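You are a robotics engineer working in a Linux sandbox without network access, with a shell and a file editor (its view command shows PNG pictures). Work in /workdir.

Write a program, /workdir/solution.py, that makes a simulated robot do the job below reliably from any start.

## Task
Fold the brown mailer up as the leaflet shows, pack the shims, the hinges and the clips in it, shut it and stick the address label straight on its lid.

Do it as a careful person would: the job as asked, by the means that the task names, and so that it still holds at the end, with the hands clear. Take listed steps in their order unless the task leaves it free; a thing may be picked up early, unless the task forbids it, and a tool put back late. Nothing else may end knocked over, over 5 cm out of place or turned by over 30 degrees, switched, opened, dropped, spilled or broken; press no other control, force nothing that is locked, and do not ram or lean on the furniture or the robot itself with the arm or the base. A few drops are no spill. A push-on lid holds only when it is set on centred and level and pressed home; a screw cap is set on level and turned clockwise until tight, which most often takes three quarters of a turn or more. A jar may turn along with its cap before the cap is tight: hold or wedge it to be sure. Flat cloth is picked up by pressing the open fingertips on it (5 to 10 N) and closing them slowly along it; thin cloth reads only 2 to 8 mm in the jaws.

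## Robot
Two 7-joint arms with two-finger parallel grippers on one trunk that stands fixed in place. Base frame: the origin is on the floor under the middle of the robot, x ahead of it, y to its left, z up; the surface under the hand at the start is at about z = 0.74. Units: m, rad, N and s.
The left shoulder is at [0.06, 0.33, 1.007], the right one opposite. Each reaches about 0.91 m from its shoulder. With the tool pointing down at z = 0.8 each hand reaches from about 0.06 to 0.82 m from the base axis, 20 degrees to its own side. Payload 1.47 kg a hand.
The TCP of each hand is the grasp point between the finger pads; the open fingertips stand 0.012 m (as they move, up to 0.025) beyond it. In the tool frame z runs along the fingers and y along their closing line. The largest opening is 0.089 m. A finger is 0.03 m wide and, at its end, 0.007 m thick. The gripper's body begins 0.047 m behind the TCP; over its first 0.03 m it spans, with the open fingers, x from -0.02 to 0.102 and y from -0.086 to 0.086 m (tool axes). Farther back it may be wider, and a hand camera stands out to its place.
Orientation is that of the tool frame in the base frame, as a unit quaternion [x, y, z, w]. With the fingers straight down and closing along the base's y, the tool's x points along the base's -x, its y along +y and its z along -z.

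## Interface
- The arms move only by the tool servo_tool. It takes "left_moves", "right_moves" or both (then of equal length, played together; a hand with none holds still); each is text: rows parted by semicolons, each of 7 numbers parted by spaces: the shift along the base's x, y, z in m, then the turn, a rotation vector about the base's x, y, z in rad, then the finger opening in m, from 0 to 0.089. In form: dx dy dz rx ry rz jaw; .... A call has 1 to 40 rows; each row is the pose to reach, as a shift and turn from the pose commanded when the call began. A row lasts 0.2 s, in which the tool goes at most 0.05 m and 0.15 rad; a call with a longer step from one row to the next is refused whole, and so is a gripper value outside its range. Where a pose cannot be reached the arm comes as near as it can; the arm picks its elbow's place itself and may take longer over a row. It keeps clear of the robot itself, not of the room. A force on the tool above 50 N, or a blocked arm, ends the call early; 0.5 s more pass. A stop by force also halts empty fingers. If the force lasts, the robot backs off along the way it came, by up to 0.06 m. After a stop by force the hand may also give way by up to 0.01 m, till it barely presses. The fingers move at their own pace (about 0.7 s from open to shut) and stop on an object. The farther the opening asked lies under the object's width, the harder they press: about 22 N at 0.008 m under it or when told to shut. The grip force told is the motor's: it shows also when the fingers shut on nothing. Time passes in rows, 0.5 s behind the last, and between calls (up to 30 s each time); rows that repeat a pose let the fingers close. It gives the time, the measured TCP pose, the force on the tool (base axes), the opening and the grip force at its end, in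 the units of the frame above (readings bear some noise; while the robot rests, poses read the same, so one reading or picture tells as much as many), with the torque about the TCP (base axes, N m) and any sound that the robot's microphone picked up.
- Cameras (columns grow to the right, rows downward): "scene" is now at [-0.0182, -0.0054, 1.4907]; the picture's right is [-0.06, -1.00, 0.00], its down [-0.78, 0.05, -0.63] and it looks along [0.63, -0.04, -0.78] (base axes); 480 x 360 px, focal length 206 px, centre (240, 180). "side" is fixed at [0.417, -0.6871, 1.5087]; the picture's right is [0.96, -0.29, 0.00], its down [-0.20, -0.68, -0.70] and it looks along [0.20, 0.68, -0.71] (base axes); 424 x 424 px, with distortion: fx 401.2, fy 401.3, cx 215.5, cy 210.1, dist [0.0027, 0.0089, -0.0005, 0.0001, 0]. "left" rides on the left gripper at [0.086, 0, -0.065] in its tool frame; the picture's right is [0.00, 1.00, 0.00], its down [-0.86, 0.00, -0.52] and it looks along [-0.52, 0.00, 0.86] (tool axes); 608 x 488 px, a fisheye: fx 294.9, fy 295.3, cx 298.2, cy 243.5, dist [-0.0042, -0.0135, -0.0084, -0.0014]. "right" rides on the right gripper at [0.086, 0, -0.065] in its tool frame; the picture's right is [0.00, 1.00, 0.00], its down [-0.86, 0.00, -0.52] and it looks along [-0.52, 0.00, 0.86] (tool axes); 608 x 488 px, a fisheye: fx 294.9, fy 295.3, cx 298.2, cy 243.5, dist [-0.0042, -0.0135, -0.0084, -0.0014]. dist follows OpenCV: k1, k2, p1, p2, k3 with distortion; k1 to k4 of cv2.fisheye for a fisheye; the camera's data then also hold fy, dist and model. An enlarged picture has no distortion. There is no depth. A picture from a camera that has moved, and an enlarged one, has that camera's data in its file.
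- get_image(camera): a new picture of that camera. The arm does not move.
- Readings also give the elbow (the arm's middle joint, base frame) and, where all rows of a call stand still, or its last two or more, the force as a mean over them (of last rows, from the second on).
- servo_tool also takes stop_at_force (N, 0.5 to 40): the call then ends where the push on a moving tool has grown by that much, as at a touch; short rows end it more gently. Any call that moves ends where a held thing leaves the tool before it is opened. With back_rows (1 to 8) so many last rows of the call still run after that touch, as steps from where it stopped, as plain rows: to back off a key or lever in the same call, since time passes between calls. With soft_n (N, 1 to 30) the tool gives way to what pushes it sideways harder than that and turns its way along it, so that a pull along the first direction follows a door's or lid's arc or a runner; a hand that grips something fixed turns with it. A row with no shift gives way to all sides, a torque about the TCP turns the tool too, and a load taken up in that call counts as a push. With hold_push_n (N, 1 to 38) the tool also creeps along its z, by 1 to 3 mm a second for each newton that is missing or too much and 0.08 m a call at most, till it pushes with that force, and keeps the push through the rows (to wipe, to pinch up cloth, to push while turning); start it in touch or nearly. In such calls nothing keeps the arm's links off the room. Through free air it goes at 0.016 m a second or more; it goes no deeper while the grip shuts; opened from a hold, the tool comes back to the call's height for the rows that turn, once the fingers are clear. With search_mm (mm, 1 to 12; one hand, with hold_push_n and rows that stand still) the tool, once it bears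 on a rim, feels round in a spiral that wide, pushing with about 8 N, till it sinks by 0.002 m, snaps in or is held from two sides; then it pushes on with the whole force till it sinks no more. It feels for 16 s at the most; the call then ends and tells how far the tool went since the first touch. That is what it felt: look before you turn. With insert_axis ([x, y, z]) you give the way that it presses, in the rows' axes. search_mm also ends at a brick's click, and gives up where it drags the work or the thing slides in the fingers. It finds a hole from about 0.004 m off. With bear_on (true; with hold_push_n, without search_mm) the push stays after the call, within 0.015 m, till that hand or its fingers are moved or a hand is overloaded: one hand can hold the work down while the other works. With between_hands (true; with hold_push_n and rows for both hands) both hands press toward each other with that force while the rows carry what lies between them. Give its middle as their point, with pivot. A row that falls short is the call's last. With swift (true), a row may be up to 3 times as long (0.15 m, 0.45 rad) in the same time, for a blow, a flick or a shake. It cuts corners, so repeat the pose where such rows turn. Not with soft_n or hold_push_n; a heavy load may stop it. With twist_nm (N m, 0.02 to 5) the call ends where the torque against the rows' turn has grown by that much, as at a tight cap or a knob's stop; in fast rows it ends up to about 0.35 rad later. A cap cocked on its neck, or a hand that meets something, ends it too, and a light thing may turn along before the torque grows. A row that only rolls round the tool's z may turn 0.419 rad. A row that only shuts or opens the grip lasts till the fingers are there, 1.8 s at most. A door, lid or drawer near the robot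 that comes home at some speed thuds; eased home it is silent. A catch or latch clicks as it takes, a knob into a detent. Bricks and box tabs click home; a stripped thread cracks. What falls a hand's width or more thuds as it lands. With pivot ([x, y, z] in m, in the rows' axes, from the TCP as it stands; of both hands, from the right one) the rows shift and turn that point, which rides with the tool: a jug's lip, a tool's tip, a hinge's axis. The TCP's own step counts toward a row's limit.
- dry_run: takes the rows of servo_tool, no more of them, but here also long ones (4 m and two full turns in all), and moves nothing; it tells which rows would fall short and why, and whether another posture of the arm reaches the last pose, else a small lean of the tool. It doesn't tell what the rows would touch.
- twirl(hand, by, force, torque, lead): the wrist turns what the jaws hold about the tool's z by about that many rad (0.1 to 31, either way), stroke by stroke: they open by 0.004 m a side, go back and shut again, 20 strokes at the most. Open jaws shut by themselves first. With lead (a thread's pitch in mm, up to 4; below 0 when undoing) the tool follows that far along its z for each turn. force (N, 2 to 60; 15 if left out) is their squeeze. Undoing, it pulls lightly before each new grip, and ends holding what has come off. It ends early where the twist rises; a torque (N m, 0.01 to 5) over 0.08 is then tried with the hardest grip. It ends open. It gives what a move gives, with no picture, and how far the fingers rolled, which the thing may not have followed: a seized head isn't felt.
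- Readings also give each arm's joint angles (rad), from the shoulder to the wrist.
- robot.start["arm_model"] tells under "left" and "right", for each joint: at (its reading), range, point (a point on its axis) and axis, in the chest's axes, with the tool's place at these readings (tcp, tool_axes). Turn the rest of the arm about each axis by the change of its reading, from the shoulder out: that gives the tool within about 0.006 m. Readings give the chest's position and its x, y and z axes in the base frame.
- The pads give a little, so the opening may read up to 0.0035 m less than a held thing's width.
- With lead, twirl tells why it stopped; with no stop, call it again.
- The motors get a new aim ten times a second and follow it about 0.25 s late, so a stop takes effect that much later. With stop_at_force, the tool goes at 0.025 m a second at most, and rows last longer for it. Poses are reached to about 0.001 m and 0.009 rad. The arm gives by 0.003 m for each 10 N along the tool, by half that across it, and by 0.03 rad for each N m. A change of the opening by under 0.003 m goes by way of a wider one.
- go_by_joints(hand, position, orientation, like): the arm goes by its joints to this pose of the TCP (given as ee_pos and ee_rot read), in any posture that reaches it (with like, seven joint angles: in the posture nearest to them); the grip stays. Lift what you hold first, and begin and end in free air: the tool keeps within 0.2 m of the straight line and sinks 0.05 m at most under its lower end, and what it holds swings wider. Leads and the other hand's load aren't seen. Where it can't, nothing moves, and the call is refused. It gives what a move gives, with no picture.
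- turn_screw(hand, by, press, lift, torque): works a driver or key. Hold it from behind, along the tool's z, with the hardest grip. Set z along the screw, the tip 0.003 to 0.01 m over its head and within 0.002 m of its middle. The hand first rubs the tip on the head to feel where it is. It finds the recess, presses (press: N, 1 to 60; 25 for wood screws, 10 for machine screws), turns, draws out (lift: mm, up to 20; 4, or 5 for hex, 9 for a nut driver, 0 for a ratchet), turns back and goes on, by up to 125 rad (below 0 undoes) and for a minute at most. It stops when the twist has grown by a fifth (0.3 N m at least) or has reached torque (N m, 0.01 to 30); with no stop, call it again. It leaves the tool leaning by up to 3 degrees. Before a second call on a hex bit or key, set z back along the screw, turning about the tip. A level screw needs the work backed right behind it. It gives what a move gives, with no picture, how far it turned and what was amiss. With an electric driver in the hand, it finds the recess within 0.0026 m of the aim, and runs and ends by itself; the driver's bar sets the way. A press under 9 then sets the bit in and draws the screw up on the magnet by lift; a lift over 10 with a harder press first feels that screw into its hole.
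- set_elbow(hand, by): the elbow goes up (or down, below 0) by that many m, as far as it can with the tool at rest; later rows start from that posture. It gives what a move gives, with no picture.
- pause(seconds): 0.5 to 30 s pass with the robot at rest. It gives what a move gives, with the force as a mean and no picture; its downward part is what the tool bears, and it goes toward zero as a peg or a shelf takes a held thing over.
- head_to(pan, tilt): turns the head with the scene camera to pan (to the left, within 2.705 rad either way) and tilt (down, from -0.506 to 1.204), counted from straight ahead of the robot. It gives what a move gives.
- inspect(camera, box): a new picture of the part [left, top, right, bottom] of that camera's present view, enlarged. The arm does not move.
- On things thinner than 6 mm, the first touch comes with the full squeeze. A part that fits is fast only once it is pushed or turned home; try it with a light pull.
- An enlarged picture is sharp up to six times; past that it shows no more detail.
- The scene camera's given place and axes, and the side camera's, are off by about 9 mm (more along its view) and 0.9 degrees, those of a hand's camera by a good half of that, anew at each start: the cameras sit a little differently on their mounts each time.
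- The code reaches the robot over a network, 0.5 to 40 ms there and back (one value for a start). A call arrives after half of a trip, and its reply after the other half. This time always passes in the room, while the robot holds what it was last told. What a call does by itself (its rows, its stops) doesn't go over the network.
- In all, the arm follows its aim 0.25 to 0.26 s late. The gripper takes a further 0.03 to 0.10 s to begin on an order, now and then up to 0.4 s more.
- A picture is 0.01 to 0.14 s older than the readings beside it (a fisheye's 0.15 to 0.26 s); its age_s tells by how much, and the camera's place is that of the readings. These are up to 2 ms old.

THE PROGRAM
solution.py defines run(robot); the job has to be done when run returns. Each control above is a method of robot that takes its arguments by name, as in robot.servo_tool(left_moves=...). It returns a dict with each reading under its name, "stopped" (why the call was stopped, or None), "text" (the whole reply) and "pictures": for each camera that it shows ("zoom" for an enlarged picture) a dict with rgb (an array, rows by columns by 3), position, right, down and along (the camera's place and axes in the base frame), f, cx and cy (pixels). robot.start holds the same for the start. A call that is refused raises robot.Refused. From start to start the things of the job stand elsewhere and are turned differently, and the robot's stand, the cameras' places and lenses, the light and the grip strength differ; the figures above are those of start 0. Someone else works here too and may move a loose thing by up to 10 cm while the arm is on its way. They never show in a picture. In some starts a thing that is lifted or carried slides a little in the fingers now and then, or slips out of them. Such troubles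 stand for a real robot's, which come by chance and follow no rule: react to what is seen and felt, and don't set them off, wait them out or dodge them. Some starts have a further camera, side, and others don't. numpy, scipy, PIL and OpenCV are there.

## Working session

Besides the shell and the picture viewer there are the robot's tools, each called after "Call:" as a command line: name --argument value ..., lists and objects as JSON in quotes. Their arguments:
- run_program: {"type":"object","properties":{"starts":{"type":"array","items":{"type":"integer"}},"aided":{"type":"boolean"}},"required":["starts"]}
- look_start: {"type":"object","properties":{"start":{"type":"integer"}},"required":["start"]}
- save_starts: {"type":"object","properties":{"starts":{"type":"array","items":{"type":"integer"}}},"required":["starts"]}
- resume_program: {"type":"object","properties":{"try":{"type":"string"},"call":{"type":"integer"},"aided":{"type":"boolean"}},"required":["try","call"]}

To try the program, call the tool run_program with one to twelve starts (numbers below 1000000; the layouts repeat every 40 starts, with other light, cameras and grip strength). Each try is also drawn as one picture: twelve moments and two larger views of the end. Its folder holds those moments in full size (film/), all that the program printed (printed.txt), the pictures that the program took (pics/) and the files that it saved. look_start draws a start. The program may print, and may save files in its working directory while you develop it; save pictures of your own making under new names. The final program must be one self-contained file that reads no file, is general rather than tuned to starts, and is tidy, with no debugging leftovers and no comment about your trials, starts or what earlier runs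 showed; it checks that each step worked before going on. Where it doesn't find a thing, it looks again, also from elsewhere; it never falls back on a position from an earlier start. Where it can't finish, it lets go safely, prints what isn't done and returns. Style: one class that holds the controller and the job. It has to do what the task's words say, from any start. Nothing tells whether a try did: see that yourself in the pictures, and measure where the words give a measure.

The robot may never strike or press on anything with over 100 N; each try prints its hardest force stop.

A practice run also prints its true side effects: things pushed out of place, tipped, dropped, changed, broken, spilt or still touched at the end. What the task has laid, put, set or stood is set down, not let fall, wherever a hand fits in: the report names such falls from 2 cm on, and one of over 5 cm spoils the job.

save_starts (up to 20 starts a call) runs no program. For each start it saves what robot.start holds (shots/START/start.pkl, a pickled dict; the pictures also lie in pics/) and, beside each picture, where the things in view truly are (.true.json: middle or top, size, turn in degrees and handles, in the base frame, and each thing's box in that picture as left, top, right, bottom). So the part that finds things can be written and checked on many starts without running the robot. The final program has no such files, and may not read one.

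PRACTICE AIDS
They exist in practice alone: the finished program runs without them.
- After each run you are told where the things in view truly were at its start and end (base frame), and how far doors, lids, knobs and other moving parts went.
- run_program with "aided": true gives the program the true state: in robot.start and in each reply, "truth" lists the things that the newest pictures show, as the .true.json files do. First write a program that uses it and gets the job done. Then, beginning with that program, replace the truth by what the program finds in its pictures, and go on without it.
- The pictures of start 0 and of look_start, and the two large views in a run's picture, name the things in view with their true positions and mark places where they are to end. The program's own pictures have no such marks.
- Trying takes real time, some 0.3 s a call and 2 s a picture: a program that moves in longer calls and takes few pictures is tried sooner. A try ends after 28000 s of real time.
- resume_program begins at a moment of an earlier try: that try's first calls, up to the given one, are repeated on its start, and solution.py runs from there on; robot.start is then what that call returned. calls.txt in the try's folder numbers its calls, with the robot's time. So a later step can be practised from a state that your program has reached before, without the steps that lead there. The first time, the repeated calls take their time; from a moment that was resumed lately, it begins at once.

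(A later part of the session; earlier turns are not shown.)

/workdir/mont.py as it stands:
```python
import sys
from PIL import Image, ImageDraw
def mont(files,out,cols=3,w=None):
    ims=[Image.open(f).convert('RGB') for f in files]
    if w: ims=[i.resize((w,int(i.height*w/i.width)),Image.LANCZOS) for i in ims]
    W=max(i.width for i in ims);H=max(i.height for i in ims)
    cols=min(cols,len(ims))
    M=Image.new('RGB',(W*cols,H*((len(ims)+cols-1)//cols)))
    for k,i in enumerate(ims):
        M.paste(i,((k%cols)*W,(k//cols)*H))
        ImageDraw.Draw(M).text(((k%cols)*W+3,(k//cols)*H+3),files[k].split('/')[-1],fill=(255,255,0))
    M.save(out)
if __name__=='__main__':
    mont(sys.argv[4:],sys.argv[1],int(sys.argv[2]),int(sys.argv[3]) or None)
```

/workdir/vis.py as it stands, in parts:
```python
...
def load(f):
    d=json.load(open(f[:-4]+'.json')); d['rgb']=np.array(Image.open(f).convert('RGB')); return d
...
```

```bash
cd /workdir; ls; cat lib.py; cat build.sh last.sh; cat vis.py
```

```text
build.sh
e1.py
last.sh
lib.py
mont.py
pics
runs
shots
solution.py
start0
tmp
vis.py
import numpy as np, cv2
from scipy.spatial.transform import Rotation as Rot, Slerp
def Rz(a): return Rot.from_rotvec([0,0,a]).as_matrix()
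def Rv(v): return Rot.from_rotvec(v).as_matrix()
DOWN=np.diag([-1.,1,-1])
class C:
    def __init__(s,robot):
        s.r=robot; s.last=robot.start
        s.cmd={}; s.cams={}
        for h in ('left','right'):
            s.sync(h)
            s.cmd[h][2]=min(0.089,max(0,s.last[h+'_gripper_width']))
    def pose(s,h):
        return np.array(s.last[h+'_ee_pos']),Rot.from_quat(s.last[h+'_ee_rot']).as_matrix()
    def sync(s,h):
        p,R=s.pose(h); j=s.cmd[h][2] if h in s.cmd else 0.089
        s.cmd[h]=[p,R,j]
    def go(s,speed=0.04,turn=0.12,hold=0,**kw):
        paths={h:kw.pop(h) for h in ('left','right') if h in kw}
        paths={h:([v] if isinstance(v,tuple) else v) for h,v in paths.items()}
        n=len(next(iter(paths.values())))
        rows={h:[] for h in paths}; cur={h:list(s.cmd[h]) for h in paths}
        for k in range(n):
            tg={h:[cur[h][i] if paths[h][k][i] is None else paths[h][k][i] for i in range(3)] for h in paths}
            m=1
            for h in paths:
                m=max(m,np.linalg.norm(np.array(tg[h][0])-cur[h][0])/speed,Rot.from_matrix(tg[h][1]@cur[h][1].T).magnitude()/turn)
            m=int(np.ceil(m-1e-6))
            for h in paths:
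                rv=Rot.from_matrix(tg[h][1]@cur[h][1].T).as_rotvec()
                for i in range(1,m+1):
                    rows[h].append([cur[h][0]+(np.array(tg[h][0])-cur[h][0])*i/m,Rv(rv*i/m)@cur[h][1],tg[h][2]])
                cur[h]=rows[h][-1]
        for h in paths: rows[h]+= [rows[h][-1]]*hold
        N=len(next(iter(rows.values())))
        i=0
        while i<N:
            j=i
            while j<N and j-i<40 and all(Rot.from_matrix(rows[h][j][1]@s.cmd[h][1].T).magnitude()<2.9 for h in rows): j+=1
            a={}
            for h in rows:
                a[h+'_moves']='; '.join(' '.join('%.5f'%v for v in [*(p-s.cmd[h][0]),*Rot.from_matrix(R@s.cmd[h][1].T).as_rotvec(),g]) for p,R,g in rows[h][i:j])
            s.last=s.r.servo_tool(**a,**kw)
            for h in rows: s.cmd[h]=list(rows[h][j-1])
            short=[l for l in s.last['text'].split('\n') if 'out of reach' in l or 'short' in l]
            if s.last['stopped'] and 'held thing' in s.last['stopped'] and not short:
                import re
                k=int(re.search(r'row (\d+)',s.last['stopped']).group(1))
                for h in rows: s.sync(h)
                i+=k-1; print('(held thing)'); continue
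            if s.last['stopped'] or short:
                print('STOP',(s.last['stopped'] or '')[:60],short)
                for h in rows: s.sync(h)
                break
            i=j
        return s.last
    def show(s,tag=''):
        for h in ('left','right'):
            p,R=s.pose(h)
            print(tag,h,'err',np.round(1000*(p-s.cmd[h][0]),1),np.round(Rot.from_matrix(R@s.cmd[h][1].T).as_rotvec(),3),'F',s.last[h+'_ft_force'],'w',s.last[h+'_gripper_width'],'q',s.last[h+'_joint angles'])

    def frame(s,c,yaw,z=0.74):
        s.M=Rz(yaw); s.c=np.array([c[0],c[1],z])
    def P(s,u,v,z): return s.c+s.M@np.array([u,v,z])/1000
    def O(s,psi,tu=0,tv=0):
        """psi 0: camera toward -v. tu, tv: the tip leans toward +u, +v (deg)."""
        return s.M@Rv(np.radians([tv,-tu,0]))@Rz(np.radians(psi+90))@DOWN
    def loc(s,h,off=(0,0,0)):
        p,R=s.pose(h); return np.round(1000*s.M.T@(p+R@np.array(off)/1000-s.c),1)
    def F(s,h): return np.round(s.M.T@np.array(s.last[h+'_ft_force']),1)
    def angles(s,cam='scene'):
        r=s.r.get_image(camera=cam)
        print('  t=%.1f'%r.get('clock',s.last['clock']),{t['name'].replace('brown mailer ',''):t.get('now',(t.get('centre'),t.get('yaw'),t.get('tilt'))) for t in r.get('truth',[]) if 'mailer' in t['name'] and t.get('now',1)!=0 and 'inside' not in t['name']})
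    def zoom(s,cam,pt,size):
        if cam not in s.cams: s.cams[cam]=s.r.start['pictures'].get(cam) or s.r.get_image(camera=cam)['pictures'][cam]
        d=s.cams[cam]
        q=np.array([d['right'],d['down'],d['along']])@(pt-np.array(d['position']))
        x,y=d['f']*q[0]/q[2]+d['cx'],d['f']*q[1]/q[2]+d['cy']; w=d['f']*size/2/q[2]
        return s.r.inspect(camera=cam,box=[int(x-w),int(y-w),int(x+w),int(y+w)])
    def W(s,uvz,R,jaw,off=(0,0,0)):
        """pose that puts the fingertip point (tool offset from the middle of the tips, mm) at uvz"""
        return (s.P(*uvz)-R@(np.array(off)/1000+[0,0,tipz(jaw)]),R,jaw)
    def tip(s,h,off=(0,0,0)):
        return s.loc(h,np.array(off)+[0,0,1000*tipz(s.last[h+'_gripper_width'])])
    def d(s,h,du,dv,dz):
        return (s.cmd[h][0]+s.M@np.array([du,dv,dz])/1000,None,None)
    def MF(s,h):
        r=s.r.pause(seconds=0.6); return np.round(s.M.T@np.array(r[h+'_mean force']),2)
    def home(s):
        for h,sg in (('left',1),('right',-1)):
            q=Rot.from_matrix(Rz(np.pi)@DOWN).as_quat().tolist()
            s.last=s.r.go_by_joints(hand=h,position=[0.42,sg*0.25,1.0],orientation=q,like=[0.6,0,-0.3,2.1,0,1.1,0.4]); s.sync(h)
    def press(s,h,F,hold=4):
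        s.go(**{h:s.d(h,0,0,0)},hold=hold,hold_push_n=F,insert_axis=[0,0,-1],bear_on=True)
    def rep(s,t,h='right'): print(t,s.last['clock'],np.round(s.M.T@s.last.get(h+'_mean force',s.last[h+'_ft_force']),1),ang(s))
    def q(s): print('   qL',s.last['left_joint angles'],'qR',s.last['right_joint angles'])
def tipz(w): return np.sqrt(0.055**2-(w/2-0.009)**2)-0.03
def ang(c):
    return {t['name'].replace('brown mailer ','').replace('left','L').replace('right','R').replace(' wall',''):t.get('now',(t.get('centre'),t.get('yaw'),t.get('tilt'))) for t in c.last.get('truth',[]) if 'mailer' in t['name'] and abs(t.get('now',9))>1.5 and 'inside' not in t['name']}
def true_frame(c):
    T={t['name']:t for t in c.last['truth']}; m=T['brown mailer']; cc=np.array(m['centre'][:2]); a=np.radians(m['yaw'])
    K={'right inner wall':(212.5,0),'left inner wall':(-212.5,0),'right wall top':(173.8,0),'left wall top':(-173.8,0),'right outer wall':(134.4,0),'left outer wall':(-134.4,0),
       'front wall':(0,-91.3),'back wall':(0,91.7),'left front ear':(-119.7,-90),'right front ear':(119.7,-90),'left back ear':(-119.7,90.2),'right back ear':(119.7,90.2),'lid':(0,181.5)}
    A=[(0,0)];B=[cc]
    for k,v in K.items():
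        t=T.get('brown mailer '+k)
        if t and t['centre'][2]<0.7435: A.append(np.array(v)/1000);B.append(t['centre'][:2])
    A=np.array(A);B=np.array(B)
    if len(A)>3:
        a0,b0=A-A.mean(0),B-B.mean(0); a=np.arctan2((a0[:,0]*b0[:,1]-a0[:,1]*b0[:,0]).sum(),(a0*b0).sum())
        cc=B.mean(0)-Rz(a)[:2,:2]@A.mean(0)
    c.frame(cc,a)
#!/bin/bash
cat lib.py $1 > solution.py
#!/bin/bash
# last.sh [cols] [width] [glob]: print + montage of the newest run
d=$(ls -d runs/* | sort | tail -1); echo $d
cat $d/printed.txt | cut -c1-400
rm -f tmp/m.png
ls $d/pics/${3:-*zoom.png} >/dev/null 2>&1 && python3 mont.py tmp/m.png ${1:-4} ${2:-400} $d/pics/${3:-*zoom.png}
import numpy as np, cv2, json
from PIL import Image
def load(f):
    d=json.load(open(f[:-4]+'.json')); d['rgb']=np.array(Image.open(f).convert('RGB')); return d
def proj(d,P):
    R=np.array([d['right'],d['down'],d['along']]); q=(P-np.array(d['position']))@R.T
    x,y=q[...,0]/q[...,2],q[...,1]/q[...,2]
    m=d.get('model')
    if m=='fisheye':
        r=np.hypot(q[...,0],q[...,1])+1e-12; t=np.arctan2(r,q[...,2]); k=d['dist']
        td=t*(1+k[0]*t**2+k[1]*t**4+k[2]*t**6+k[3]*t**8); x=q[...,0]/r*td; y=q[...,1]/r*td
    elif m=='radial':
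        k1,k2,p1,p2,k3=d['dist']; r2=x*x+y*y; g=1+k1*r2+k2*r2**2+k3*r2**3
        x,y=x*g+2*p1*x*y+p2*(r2+2*x*x),y*g+p1*(r2+2*y*y)+2*p2*x*y
    return np.stack([d['f']*x+d['cx'],d.get('fy',d['f'])*y+d['cy']],-1)
def rect(d,c,yaw,ur,vr,s,z=0.743):
    u,v=np.meshgrid(np.arange(ur[0],ur[1],1/s),np.arange(vr[1],vr[0],-1/s))
    P=np.stack([c[0]+(u*np.cos(yaw)-v*np.sin(yaw))/1000,c[1]+(u*np.sin(yaw)+v*np.cos(yaw))/1000,0*u+z],-1)
    m=proj(d,P).astype(np.float32)-0.5
    return cv2.remap(d['rgb'],m[...,0],m[...,1],cv2.INTER_CUBIC)
```

View /workdir/start0/pics/000_side.png

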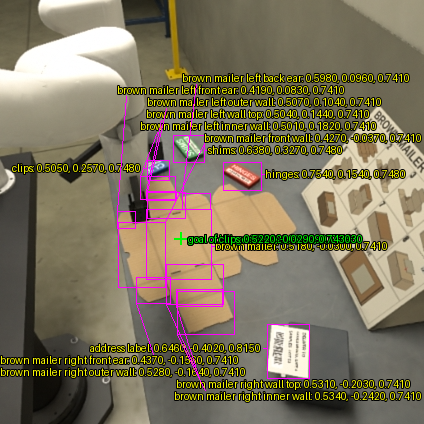

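View /workdir/start0/pics/000_scene.png

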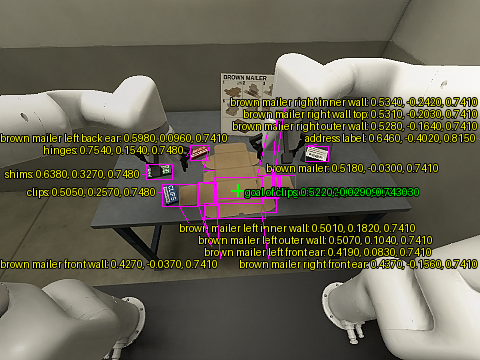

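```bash
cd /workdir; cat e1.py; ls runs | tail -30; ls tmp pics; cat shots/0/pics/000_scene.true.json | head -c 3000
```

```text
def run(robot):
    c=C(robot); true_frame(c); P,O,W=c.P,c.O,c.W
    c.home(); c.q()
    c.go(left=[W((-30,10,40),O(180),0.05),W((-30,10,5),O(180),0.05)],right=[W((150,-150,150),O(-200,tv=20),0)]*2)
    c.press('left',12)
    c.go(left=c.d('left',0,-50,0),speed=0.015,hold_push_n=12,insert_axis=[0,0,-1],bear_on=True)
    true_frame(c); print(c.tip('left'))
    c.press('left',20,2)
    R=O(-180,tv=30); off=(15,0,0); U=60
    def arc(a0,a1,r,st=8,U=U):
        n=int(abs(a1-a0)/st)+2
        return [W((U,-55.5-r*np.cos(a)-1.5*np.sin(a),1.5+r*np.sin(a)-1.5*np.cos(a)),R,0,off) for a in np.radians(np.linspace(a0,a1,n))]
    c.go(right=[W((U,-140,20),R,0,off),W((U,-135,-15),R,0,off)]+arc(-13,80,64),hold=2); c.rep(80); c.q()
    c.go(right=arc(80,20,64,15)); c.rep('rel')
    Rl=O(270,tu=15)
    c.go(left=[W((-30,10,30),O(180),0.05),W((-120,10,100),O(225),0.07),W((-180,0,40),Rl,0.07),W((-180,0,9),Rl,0.07)])
    c.press('left',22); true_frame(c); c.q()
    R=O(-180,tv=15)
    c.go(right=arc(15,16,64,U=-20)[:1]+arc(16,130,62,U=-20),hold=2); c.rep(130)
    c.go(right=arc(130,50,62,15,U=-20)); c.rep('rel')
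    R=O(-180,tv=0)
    c.go(right=arc(45,172,62,U=-20),hold=2); c.rep(172)
    c.go(right=arc(172,60,62,15,U=-20)); c.rep('rel'); c.q()
003_start0
004_start0
005_start0
006_start0
007_start0
008_start0
009_start0
010_start0
010_start17
010_start9
011_start0
012_start0
013_start0
014_start0
015_start14
015_start19
015_start23
015_start31
015_start34
015_start5
pics:

tmp:
ov0.png
ov1.png
ov2.png
r.png
{"time_s": 0.0, "things": [{"name": "brown mailer", "centre": [0.518, -0.03, 0.741], "size": [0.196, 0.111, 0.003], "yaw": -86.0, "tilt": 0, "foot_top_z": [0.74, 0.743], "box": [214, 177, 262, 203]}, {"name": "shims", "centre": [0.638, 0.327, 0.748], "size": [0.11, 0.054, 0.016], "yaw": 102.0, "tilt": 0, "foot_top_z": [0.74, 0.756], "box": [146, 164, 172, 179]}, {"name": "brown mailer inside", "top": [0.522, -0.029, 0.743], "size": [0.152, 0.084], "yaw": -86.0}, {"name": "hinges", "centre": [0.754, 0.154, 0.748], "size": [0.1, 0.05, 0.016], "yaw": -61.0, "tilt": 0, "foot_top_z": [0.74, 0.756], "box": [190, 145, 209, 160]}, {"name": "clips", "centre": [0.505, 0.257, 0.748], "size": [0.095, 0.052, 0.016], "yaw": -161.0, "tilt": 0, "foot_top_z": [0.74, 0.756], "box": [162, 184, 179, 206]}, {"name": "address label", "centre": [0.646, -0.402, 0.815], "size": [0.09, 0.07, 0.0], "yaw": -117.0, "tilt": 0, "foot_top_z": [0.815, 0.816], "box": [305, 146, 328, 161]}, {"name": "brown mailer left inner wall", "centre": [0.501, 0.182, 0.741], "handles": [[0.499, 0.21, 0.741]], "moves": "turns", "axis": [1.0, 0.08, 0.0], "pivot": [0.504, 0.147, 0.741], "now": 0.0, "shut_open": [90.0, 0.0], "box": [179, 184, 197, 206]}, {"name": "brown mailer left wall top", "centre": [0.504, 0.144, 0.741], "moves": "turns", "axis": [1.0, 0.08, 0.0], "pivot": [0.505, 0.14, 0.741], "now": 0.0, "shut_open": [90.0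, 0.0]}, {"name": "brown mailer left outer wall", "centre": [0.507, 0.104, 0.741], "moves": "turns", "axis": [1.0, 0.08, 0.0], "pivot": [0.51, 0.068, 0.741], "now": -0.0, "shut_open": [90.0, 0.0], "box": [198, 182, 216, 205]}, {"name": "brown mailer left front ear", "centre": [0.419, 0.083, 0.741], "handles": [[0.421, 0.102, 0.741]], "moves": "turns", "axis": [1.0, 0.08, 0.0], "pivot": [0.419, 0.058, 0.741], "now": -0.0, "shut_open": [90.0, 0.0], "box": [204, 203, 218, 218]}, {"name": "brown mailer right front ear", "centre": [0.437, -0.156, 0.741], "handles": [[0.443, -0.174, 0.741]], "moves": "turns", "axis": [-1.0, -0.08, 0.0], "pivot": [0.433, -0.132, 0.741], "now": -0.0, "shut_open": [90.0, 0.0], "box": [261, 197, 276, 212]}, {"name": "brown mailer left back ear", "centre": [0.598, 0.096, 0.741], "handles": [[0.593, 0.115, 0.741]], "moves": "turns", "axis": [1.0, 0.08, 0.0], "pivot": [0.603, 0.072, 0.741], "now": 0.0, "shut_open": [90.0, 0.0], "box": [203, 170, 215, 183]}, {"name": "brown mailer right outer wall", "centre": [0.528, -0.164, 0.741], "moves": "turns", "axis": [-1.0, -0.08, 0.0], "pivot": [0.525, -0.128, 0.741], "now": -0.0, "shut_open": [90.0, 0.0], "box": [257, 175, 278, 198]}, {"name": "brown mailer right wall top", "centre": [0.531, -0.203, 0.741], "moves": "turns", "axis": [-1.0, -0.08, 0.0], "pivot": [0.531, -0.2, 0.741], "now": 0.0, "shut_open": [90.0, 0.0], "box": [272, 176, 280, 195]}, {"name": "brown mailer front wall", "centre": [0.427, -0.037, 0.741], "moves": "turns", "axis": [-0.08, 1.0, 0.0], "pivot": [0.463, -0.034, 0.741], "now": 0.0, "sh
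```

```bash
cd /workdir; ls runs; for d in runs/00[0-2]*; do echo $d; ls $d/pics | grep png | tr '\n' ' '; echo; done; python3 -c "
import json
d=json.load(open('shots/0/pics/000_scene.true.json'))
for t in d['things'][14:]: print(t)
"
```

```text
003_start0
004_start0
005_start0
006_start0
007_start0
008_start0
009_start0
010_start0
010_start17
010_start9
011_start0
012_start0
013_start0
014_start0
015_start14
015_start19
015_start23
015_start31
015_start34
015_start5
runs/00[0-2]*

{'name': 'brown mailer front wall', 'centre': [0.427, -0.037, 0.741], 'moves': 'turns', 'axis': [-0.08, 1.0, 0.0], 'pivot': [0.463, -0.034, 0.741], 'now': 0.0, 'shut_open': [90.0, 0.0], 'box': [217, 198, 265, 218]}
{'name': 'brown mailer right inner wall', 'centre': [0.534, -0.242, 0.741], 'handles': [[0.536, -0.269, 0.741]], 'moves': 'turns', 'axis': [-1.0, -0.08, 0.0], 'pivot': [0.532, -0.206, 0.741], 'now': 0.0, 'shut_open': [90.0, 0.0], 'box': [274, 175, 295, 195]}ls: cannot access 'runs/00[0-2]*/pics': No such file or directory
```

```bash
cd /workdir; cp lib.py lib_old.py; cat > lib.py <<'EOF'
import re
import numpy as np, cv2
from scipy.spatial.transform import Rotation as Rot
L,R=-1,1
NAME={L:'left',R:'right'}
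DOWN=np.diag([-1.,1,-1])
def Rz(a): return Rot.from_rotvec([0,0,a]).as_matrix()
def Rv(v): return Rot.from_rotvec(v).as_matrix()
def tipz(w): return np.sqrt(55**2-(w/2-9)**2)-30
KEYS=('u','v','z','a','lu','lv','w','ox','oy')
def sind(a): return np.sin(np.radians(a))
def cosd(a): return np.cos(np.radians(a))
def steps(a,b,d): return np.linspace(a,b,int(np.ceil(abs(b-a)/d))+1)
class C:
    """waypoint: u (toward own side), v, z of a fingertip point; a camera bearing (0 away, 90 outward);
    lu, lv lean of the tip toward +u,+v; w opening; ox, oy offset of the point in the tool (oy outward at a=0)"""
    def __init__(s,robot):
        s.r=robot; s.last=robot.start; s.cmd={}; s.jaw={}; s.off={L:(0,0),R:(0,0)}; s.cams={}
        for h in (L,R):
            s.sync(h); s.jaw[h]=float(np.clip(1000*s.last[NAME[h]+'_gripper_width'],0,89))
    def pose(s,h):
        return np.array(s.last[NAME[h]+'_ee_pos']),Rot.from_quat(s.last[NAME[h]+'_ee_rot']).as_matrix()
    def sync(s,h): s.cmd[h]=s.pose(h)
    def frame(s,c,yaw): s.M=Rz(yaw); s.c=np.array([c[0],c[1],0.74])
    def P(s,u,v,z): return s.c+s.M@np.array([u,v,z])/1000
    def tool(s,h,p):
        u,v,z,a,lu,lv,w,ox,oy=p
        Rm=s.M@Rv(np.radians([lv,-h*lu,0]))@Rz(np.radians(-90-h*a))@DOWN
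        return s.P(h*u,v,z)-Rm@np.array([ox,h*oy,tipz(w)])/1000,Rm
    def param(s,h,pose,w,off):
        p,Rm=pose; Q=s.M.T@Rm; z=Q[:,2]
        ax=np.cross([0,0,-1],z); n=np.linalg.norm(ax); rv=ax/max(n,1e-9)*np.arctan2(n,-z[2])
        x=Rv(-rv)@Q[:,0]; a=(np.degrees(np.arctan2(h*x[0],x[1]))+205)%360-205
        q=s.M.T@(p-s.c)*1000+Q@np.array([off[0],h*off[1],tipz(w)])
        return np.array([h*q[0],q[1],q[2],a,-h*np.degrees(rv[1]),np.degrees(rv[0]),w,*off])
    def tip(s,h,off=None):
        return np.round(s.param(h,s.pose(h),1000*s.last[NAME[h]+'_gripper_width'],off or s.off[h])[:7],1)
    def path(s,h,ways):
        cur=s.param(h,s.cmd[h],s.jaw[h],s.off[h]); out=[]
        for k in ways:
            off=(k.get('ox',cur[7]),k.get('oy',cur[8]))
            a=cur.copy(); a[7:]=off; a[:3]=s.param(h,s.tool(h,cur),cur[6],off)[:3]
            b=np.array([k.get(n,a[i])+k.get('d'+n,0) for i,n in enumerate(KEYS)],float)
            out.append((a,b)); cur=b
        s.off[h]=tuple(cur[7:])
        return out
    def go(s,moves,speed=45,turn=8,hold=0,**kw):
        moves={h:[m] if isinstance(m,dict) else list(m) for h,m in moves.items()}
        n=max(map(len,moves.values()))
        legs={h:s.path(h,m+[{}]*(n-len(m))) for h,m in moves.items()}
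        rows={h:[] for h in legs}; jaw=dict(s.jaw)
        for k in range(n):
            m=1
            for h in legs:
                a,b=legs[h][k]; T=[s.tool(h,a+(b-a)*t) for t in np.linspace(0,1,9)]
                for (p0,R0),(p1,R1) in zip(T,T[1:]):
                    m=max(m,8000*np.linalg.norm(p1-p0)/speed,8*np.degrees(Rot.from_matrix(R1@R0.T).magnitude())/turn)
            m=int(np.ceil(m-1e-3))
            for h in legs:
                a,b=legs[h][k]
                for i in range(1,m+1):
                    p=a+(b-a)*i/m
                    if abs(p[6]-jaw[h])>=3.2 and abs(p[6]-b[6])>=3.2 or i==m: jaw[h]=p[6]
                    rows[h].append((*s.tool(h,p),jaw[h]))
        for h in rows: rows[h]+=[rows[h][-1]]*hold
        return s.play(rows,**kw)
    def play(s,rows,**kw):
        N=len(next(iter(rows.values()))); i=0
        while i<N:
            j=i
            while j<N and j-i<40 and all(Rot.from_matrix(rows[h][j][1]@s.cmd[h][1].T).magnitude()<2.9 for h in rows): j+=1
            a={NAME[h]+'_moves':'; '.join(' '.join('%.5f'%v for v in [*(p-s.cmd[h][0]),*Rot.from_matrix(Rm@s.cmd[h][1].T).as_rotvec(),g/1000]) for p,Rm,g in rows[h][i:j]) for h in rows}
            s.last=s.r.servo_tool(**a,**kw); why=s.last['stopped'] or ''
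            for h in rows: s.cmd[h]=rows[h][j-1][:2]; s.jaw[h]=rows[h][j-1][2]
            short=[l for l in s.last['text'].split('\n') if 'out of reach' in l or 'short' in l]
            if why or short or 'hold_push_n' in kw:
                for h in rows: s.sync(h)
            if 'held thing' in why and not short:
                i+=int(re.search(r'row (\d+)',why).group(1))-1; print('(held thing)'); continue
            if why or short:
                print('STOP',why[:90],[x[:200] for x in short]); return False
            i=j
        return True
    def axis(s,h,d): d=s.M@np.array([h*d[0],d[1],d[2]]); return (d/np.linalg.norm(d)).tolist()
    def press(s,h,F,hold=4): s.go({h:{}},hold=hold,hold_push_n=F,insert_axis=[0,0,-1],bear_on=True)
    def F(s,h): return np.round((s.M.T@np.array(s.last.get(NAME[h]+'_mean force',s.last[NAME[h]+'_ft_force'])))*[h,1,1],1)
    def zoom(s,cam,pt,size):
        if cam not in s.cams: s.cams[cam]=s.r.start['pictures'].get(cam) or s.r.get_image(camera=cam)['pictures'][cam]
        d=s.cams[cam]
        q=np.array([d['right'],d['down'],d['along']])@(s.P(*pt)-np.array(d['position']))
        x,y=d['f']*q[0]/q[2]+d['cx'],d['f']*q[1]/q[2]+d['cy']; w=d['f']*size/2000/q[2]
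        s.last={**s.last,**{k:v for k,v in s.r.inspect(camera=cam,box=[int(x-w),int(y-w),int(x+w),int(y+w)]).items() if k=='truth'}}
    def home(s):
        for h in (L,R):
            q=Rot.from_matrix(Rz(np.pi)@DOWN).as_quat().tolist()
            s.last=s.r.go_by_joints(hand=NAME[h],position=[0.42,-h*0.25,1.0],orientation=q,like=[0.6,0,-0.3,2.1,0,1.1,0.4]); s.sync(h)
    def rep(s,t,h=R): print('%s t=%.0f'%(t,s.last['clock']),'tip',s.tip(h).tolist(),'F',s.F(h).tolist(),ang(s))
    def q(s): print('   qL',np.round(s.last['left_joint angles'],2).tolist(),'qR',np.round(s.last['right_joint angles'],2).tolist())
def ang(c):
    out=[]
    for t in c.last.get('truth',[]):
        n=t['name']
        if n=='brown mailer':
            d=c.M.T@(np.array(t['centre'])-c.c)*1000
            out.append('base(%.0f,%.0f,%.0f y%.0f t%s)'%(*d,t['yaw']-np.degrees(np.arctan2(c.M[1,0],c.M[0,0])),t['tilt']))
        elif 'mailer' in n and abs(t.get('now',0))>1.5:
            out.append(''.join(w[:2] if w in('inner','outer','top','wing','lid','tuck') else w[0].upper() for w in n.split()[2:] if w!='wall')+'=%.0f'%t['now'])
    return ' '.join(out)
def true_frame(c):
    T={t['name']:t for t in c.last['truth']}; m=T['brown mailer']; cc=np.array(m['centre'][:2]); a=np.radians(m['yaw'])
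    K={'right inner wall':(212.5,0),'left inner wall':(-212.5,0),'right wall top':(173.8,0),'left wall top':(-173.8,0),'right outer wall':(134.4,0),'left outer wall':(-134.4,0)}
    A=[(0,0)];B=[cc]
    for k,v in K.items():
        t=T.get('brown mailer '+k)
        if t and t['centre'][2]<0.7435: A.append(np.array(v)/1000);B.append(t['centre'][:2])
    A=np.array(A);B=np.array(B)
    if len(A)>3:
        a0,b0=A-A.mean(0),B-B.mean(0); a=np.arctan2((a0[:,0]*b0[:,1]-a0[:,1]*b0[:,0]).sum(),(a0*b0).sum())
        cc=B.mean(0)-Rz(a)[:2,:2]@A.mean(0)
    c.frame(cc,a)
D=dict
EOF
cat > e1.py <<'EOF'
def run(robot):
    c=C(robot); true_frame(c)
    c.home()
    # holder on the base, closing along v, camera outward
    c.go({L:[D(u=0,v=0,z=40,a=90,w=55),D(z=5)],R:[D(u=170,v=160,z=120,a=70,w=0)]})
    c.press(L,14)
    c.go({L:D(dv=-45)},speed=15,hold_push_n=14,insert_axis=[0,0,-1],bear_on=True)
    true_frame(c); c.press(L,20,2); c.rep('held',L)
    # sail: far edge of the wing, normal (0.334,0.942)
    n=np.array([0.334,0.942]); e=np.array([108,221.2])
    c.go({R:[D(u=e[0]+6*n[0],v=e[1]+6*n[1],z=20,a=90+19.5,oy=6.5),D(z=0.3)]},hold=1); c.rep('down')
    ax=c.axis(R,[-n[0],-n[1],0])
    c.go({R:D(du=-5*n[0],dv=-5*n[1])},hold=5,hold_push_n=6,insert_axis=ax); c.rep('push')
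    r=e[1]-55.5
    def arc(t0,t1,d): 
        T=steps(t0,t1,d); return [D(dv=r*(cosd(b)-cosd(a)),dz=r*(sind(b)-sind(a))) for a,b in zip(T,T[1:])]
    c.go({R:arc(0,10,2)},hold_push_n=6,insert_axis=ax); c.rep('10'); c.zoom('side',(60,150,40),350)
    c.go({R:arc(10,35,4)},hold_push_n=4,insert_axis=ax); c.rep('35'); c.zoom('side',(60,150,60),350)
    t=c.tip(R); t0=np.degrees(np.arctan2(t[2],t[1]-55.5)); r=np.hypot(t[2],t[1]-55.5)
    c.go({R:[D(u=112,v=55.5+(r-8)*cosd(a),z=(r-8)*sind(a),a=90) for a in steps(t0+8,70,8)]},hold=1); c.rep('70'); c.zoom('side',(60,100,100),400)
    c.go({R:[D(v=55.5+(r-8)*cosd(a),z=(r-8)*sind(a)) for a in steps(60,24,12)]}); c.rep('rel')
    c.go({R:[D(u=200),D(u=190,v=40,z=140),D(u=100,v=-135,z=80,a=90,oy=-6.5),D(u=70,z=20),D(z=0.3)]},hold=1); c.rep('front down'); c.q()
    ax=c.axis(R,[0,1,0])
    c.go({R:D(dv=5)},hold=5,hold_push_n=6,insert_axis=ax); c.rep('push'); c.zoom('side',(30,-60,40),350)
    r=72
    def arc(t0,t1,d): 
        T=steps(t0,t1,d); return [D(dv=-r*(cosd(b)-cosd(a)),dz=r*(sind(b)-sind(a))) for a,b in zip(T,T[1:])]
    c.go({R:arc(0,40,4)},hold_push_n=6,insert_axis=ax); c.rep('40'); c.zoom('side',(30,-60,40),350)
EOF
./build.sh e1.py
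```

```text
(no output)
```

Call:
run_program --starts '[0]' --aided true

```text
start 0: the program ran to its end; ended at 34 s after 20 calls; force stops 0; side effects: parcel is still touched; picture: runs/016_start0/film.png
truly, at the start (base frame, m): brown mailer middle [0.518, -0.03, 0.741], turned -86.0 degrees; shims middle [0.638, 0.327, 0.748], turned 102.0 degrees; brown mailer inside top [0.522, -0.029, 0.743], turned -86.0 degrees; hinges middle [0.754, 0.154, 0.748], turned -61.0 degrees; clips middle [0.505, 0.257, 0.748], turned -161.0 degrees; address label middle [0.646, -0.402, 0.815], turned -117.0 degrees; brown mailer left inner wall middle [0.501, 0.182, 0.741], turned to 0.0 degrees (shut 90.0, open 0.0); brown mailer left wall top middle [0.504, 0.144, 0.741], turned to 0.0 degrees (shut 90.0, open 0.0); brown mailer left outer wall middle [0.507, 0.104, 0.741], turned to -0.0 degrees (shut 90.0, open 0.0); brown mailer left front ear middle [0.419, 0.083, 0.741], turned to -0.0 degrees (shut 90.0, open 0.0); brown mailer right front ear middle [0.437, -0.156, 0.741], turned to -0.0 degrees (shut 90.0, open 0.0); brown mailer left back ear middle [0.598, 0.096, 0.741], turned to 0.0 degrees (shut 90.0, open 0.0); brown mailer right outer wall middle [0.528, -0.164, 0.741], turned to -0.0 degrees (shut 90.0, open 0.0); brown mailer right wall top middle [0.531, -0.203, 0.741], turned to 0.0 degrees (shut 90.0, open 0.0); brown mailer front wall middle [0.427, -0.037, 0.741], turned to 0.0 degrees (shut 90.0, open 0.0); brown mailer right inner wall middle [0.534, -0.242, 0.741], turned to 0.0 degrees (shut 90.0, open 0.0)
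truly, at the end (base frame, m): brown mailer middle [0.494, -0.035, 0.741], turned -84.0 degrees; shims middle [0.638, 0.327, 0.748], turned 102.0 degrees; brown mailer inside top [0.498, -0.035, 0.743], turned -84.0 degrees; hinges middle [0.754, 0.154, 0.748], turned -61.0 degrees; clips middle [0.505, 0.257, 0.748], turned -161.0 degrees; address label middle [0.646, -0.402, 0.815], turned -117.0 degrees; brown mailer front wall middle [0.403, -0.044, 0.741], turned to 0.0 degrees (shut 90.0, open 0.0); brown mailer right front ear middle [0.416, -0.163, 0.742], turned to 0.0 degrees (shut 90.0, open 0.0); brown mailer back wall middle [0.585, -0.026, 0.742], turned to 0.0 degrees (shut 90.0, open 0.0); brown mailer left outer wall middle [0.481, 0.099, 0.742], turned to 0.2 degrees (shut 90.0, open 0.0); brown mailer right outer wall middle [0.507, -0.169, 0.741], turned to 0.0 degrees (shut 90.0, open 0.0); brown mailer left front ear middle [0.393, 0.075, 0.742], turned to 0.0 degrees (shut 90.0, open 0.0); brown mailer left back ear middle [0.572, 0.093, 0.742], turned to 0.0 degrees (shut 90.0, open 0.0); brown mailer right back ear middle [0.595, -0.145, 0.742], turned to 0.0 degrees (shut 90.0, open 0.0); brown mailer right wall top middle [0.511, -0.208, 0.741], turned to -0.0 degrees (shut 90.0, open 0.0); brown mailer left wall top middle [0.477, 0.138, 0.742], turned to -0.0 degrees (shut 90.0, open 0.0)
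truly, parts that move: brown mailer left inner wall turns from 90 (shut) to 0 (open) degrees: 0 at the start, 0 to 0 on the way, 0 at the end; brown mailer left wall top turns from 90 (shut) to 0 (open) degrees: 0 at the start, 0 to 0 on the way, -0 at the end; brown mailer left outer wall turns from 90 (shut) to 0 (open) degrees: -0 at the start, -0 to 0.2 on the way, 0.2 at the end; brown mailer left front ear turns from 90 (shut) to 0 (open) degrees: -0 at the start, -0 to -0 on the way, 0 at the end; brown mailer right front ear turns from 90 (shut) to 0 (open) degrees: -0 at the start, -0 to -0 on the way, 0 at the end; brown mailer left back ear turns from 90 (shut) to 0 (open) degrees: 0 at the start, 0 to 0 on the way, 0 at the end; brown mailer right outer wall turns from 90 (shut) to 0 (open) degrees: -0 at the start, -0 to -0 on the way, 0 at the end; brown mailer right wall top turns from 90 (shut) to 0 (open) degrees: 0 at the start, 0 to 0 on the way, -0 at the end
held t=15 tip [1.8, -12.4, 2.1, 89.3, -0.7, 1.1, 57.9] F [3.1, 3.0, 18.9] base(-0,-0,1 y-0 t0)
down t=17 tip [110.0, 225.8, 0.3, 109.6, -0.3, 0.2, 0.0] F [0.4, 0.7, 0.3] base(-0,-0,1 y-0 t0)
push t=19 tip [105.1, 213.0, 3.0, 109.6, -0.1, 0.4, 0.0] F [0.2, 1.2, 2.8] base(-0,-0,1 y-0 t0)
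10 t=21 tip [101.4, 199.3, 28.7, 109.6, -0.3, 0.2, 0.0] F [0.6, 0.4, -0.6] base(-0,-0,1 y-0 t0)
35 t=22 tip [97.5, 160.9, 96.0, 109.6, -0.2, 0.3, 0.0] F [0.6, 0.2, 0.7] base(-0,-0,1 y-0 t0)
70 t=24 tip [112.5, 102.5, 125.5, 89.9, -0.2, 0.1, 0.0] F [0.1, -0.6, 0.0] base(-0,-0,1 y-0 t0)
rel t=26 tip [112.6, 178.7, 54.4, 89.9, -0.2, 0.0, 0.0] F [0.5, 0.4, -0.1] base(-0,-0,1 y-0 t0)
front down t=30 tip [70.2, -134.8, -0.3, 89.9, -0.2, 0.1, 0.0] F [0.2, -0.7, 0.1] base(-0,-0,1 y-0 t0)
   qL [0.66, 0.56, 0.06, 1.9, -0.06, 0.66, 2.41] qR [0.62, 0.1, -0.0, 2.63, 0.01, 0.41, 2.08]
push t=31 tip [70.3, -126.8, -0.5, 89.9, -0.1, -0.2, 0.0] F [0.1, -5.4, 2.8] base(-0,-0,1 y-0 t0)
40 t=34 tip [70.2, -95.5, 46.3, 89.9, -0.2, 0.1, 0.0] F [-0.9, -0.7, -0.7] base(-0,-0,1 y1 t0)
```

```bash
cd /workdir; ./last.sh 3 400 >/dev/null; cat runs/016_start0/calls.txt | cut -c1-200
```

```text
1 4.2 s go_by_joints
2 7.9 s go_by_joints
3 11.2 s servo_tool
4 12.7 s servo_tool
5 14.3 s servo_tool
6 15.4 s servo_tool
7 17.3 s servo_tool
8 19.0 s servo_tool
9 20.6 s servo_tool
10 20.6 s inspect
11 22.5 s servo_tool
12 22.5 s inspect
13 24.4 s servo_tool
14 24.4 s inspect
15 25.9 s servo_tool
16 29.5 s servo_tool
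17 31.2 s servo_tool
18 31.2 s inspect
19 33.7 s servo_tool
20 33.7 s inspect
```

View /workdir/tmp/m.png

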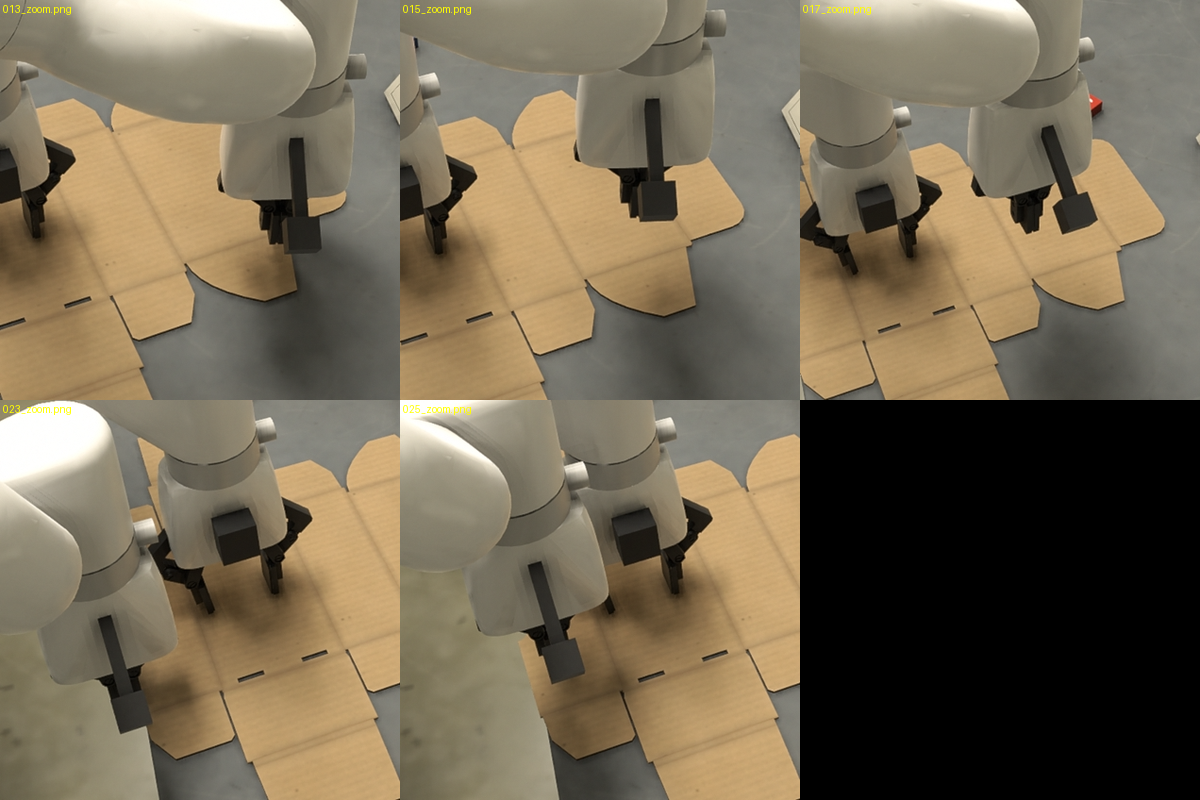

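```bash
cd /workdir; cat > e1.py <<'EOF'
def run(robot):
    c=C(robot); true_frame(c)
    def trial(tag,e,n,a,off,push,z0=-0.7,lean=0,rise=(2,2,3,4,5)):
        n=np.array(n,float); e=np.array(e,float)
        c.go({R:[D(z=25),D(u=e[0]+4*n[0],v=e[1]+4*n[1],a=a,ox=off[0],oy=off[1],lu=-lean*n[0],lv=-lean*n[1]),D(z=z0)]},hold=1)
        f0=c.F(R); ax=c.axis(R,[-n[0],-n[1],0])
        def st():
            t=c.tip(R); f=c.F(R); return '(d%.1f z%.1f Fn%.1f Fz%.1f)'%((t[:2]-e)@n,t[2],f[:2]@n,f[2])
        s=[st()]
        c.go({R:D(du=-3*n[0],dv=-3*n[1],z=z0)},hold=5,hold_push_n=push,insert_axis=ax); s.append(st())
        for d in rise:
            c.go({R:D(dz=d)},hold_push_n=push,insert_axis=ax); s.append(st())
        print(tag,' '.join(s),ang(c))
        c.go({R:D(du=8*n[0],dv=8*n[1])})
    trial('wing side',(108,221.2),(0.334,0.942),19.5,(-15,0),6,rise=(2,3,10))
    trial('wing outer',(108,221.2),(0.334,0.942),109.5,(0,6.5),6,rise=(2,3,10))
    trial('inner side',(245.5,0),(1,0),90,(-15,0),4,rise=(2,3,8))
    trial('ear side',(145,-85),(1,0),90,(-15,0),6,rise=(2,3,3))
EOF
./build.sh e1.py
```

```text
(no output)
```

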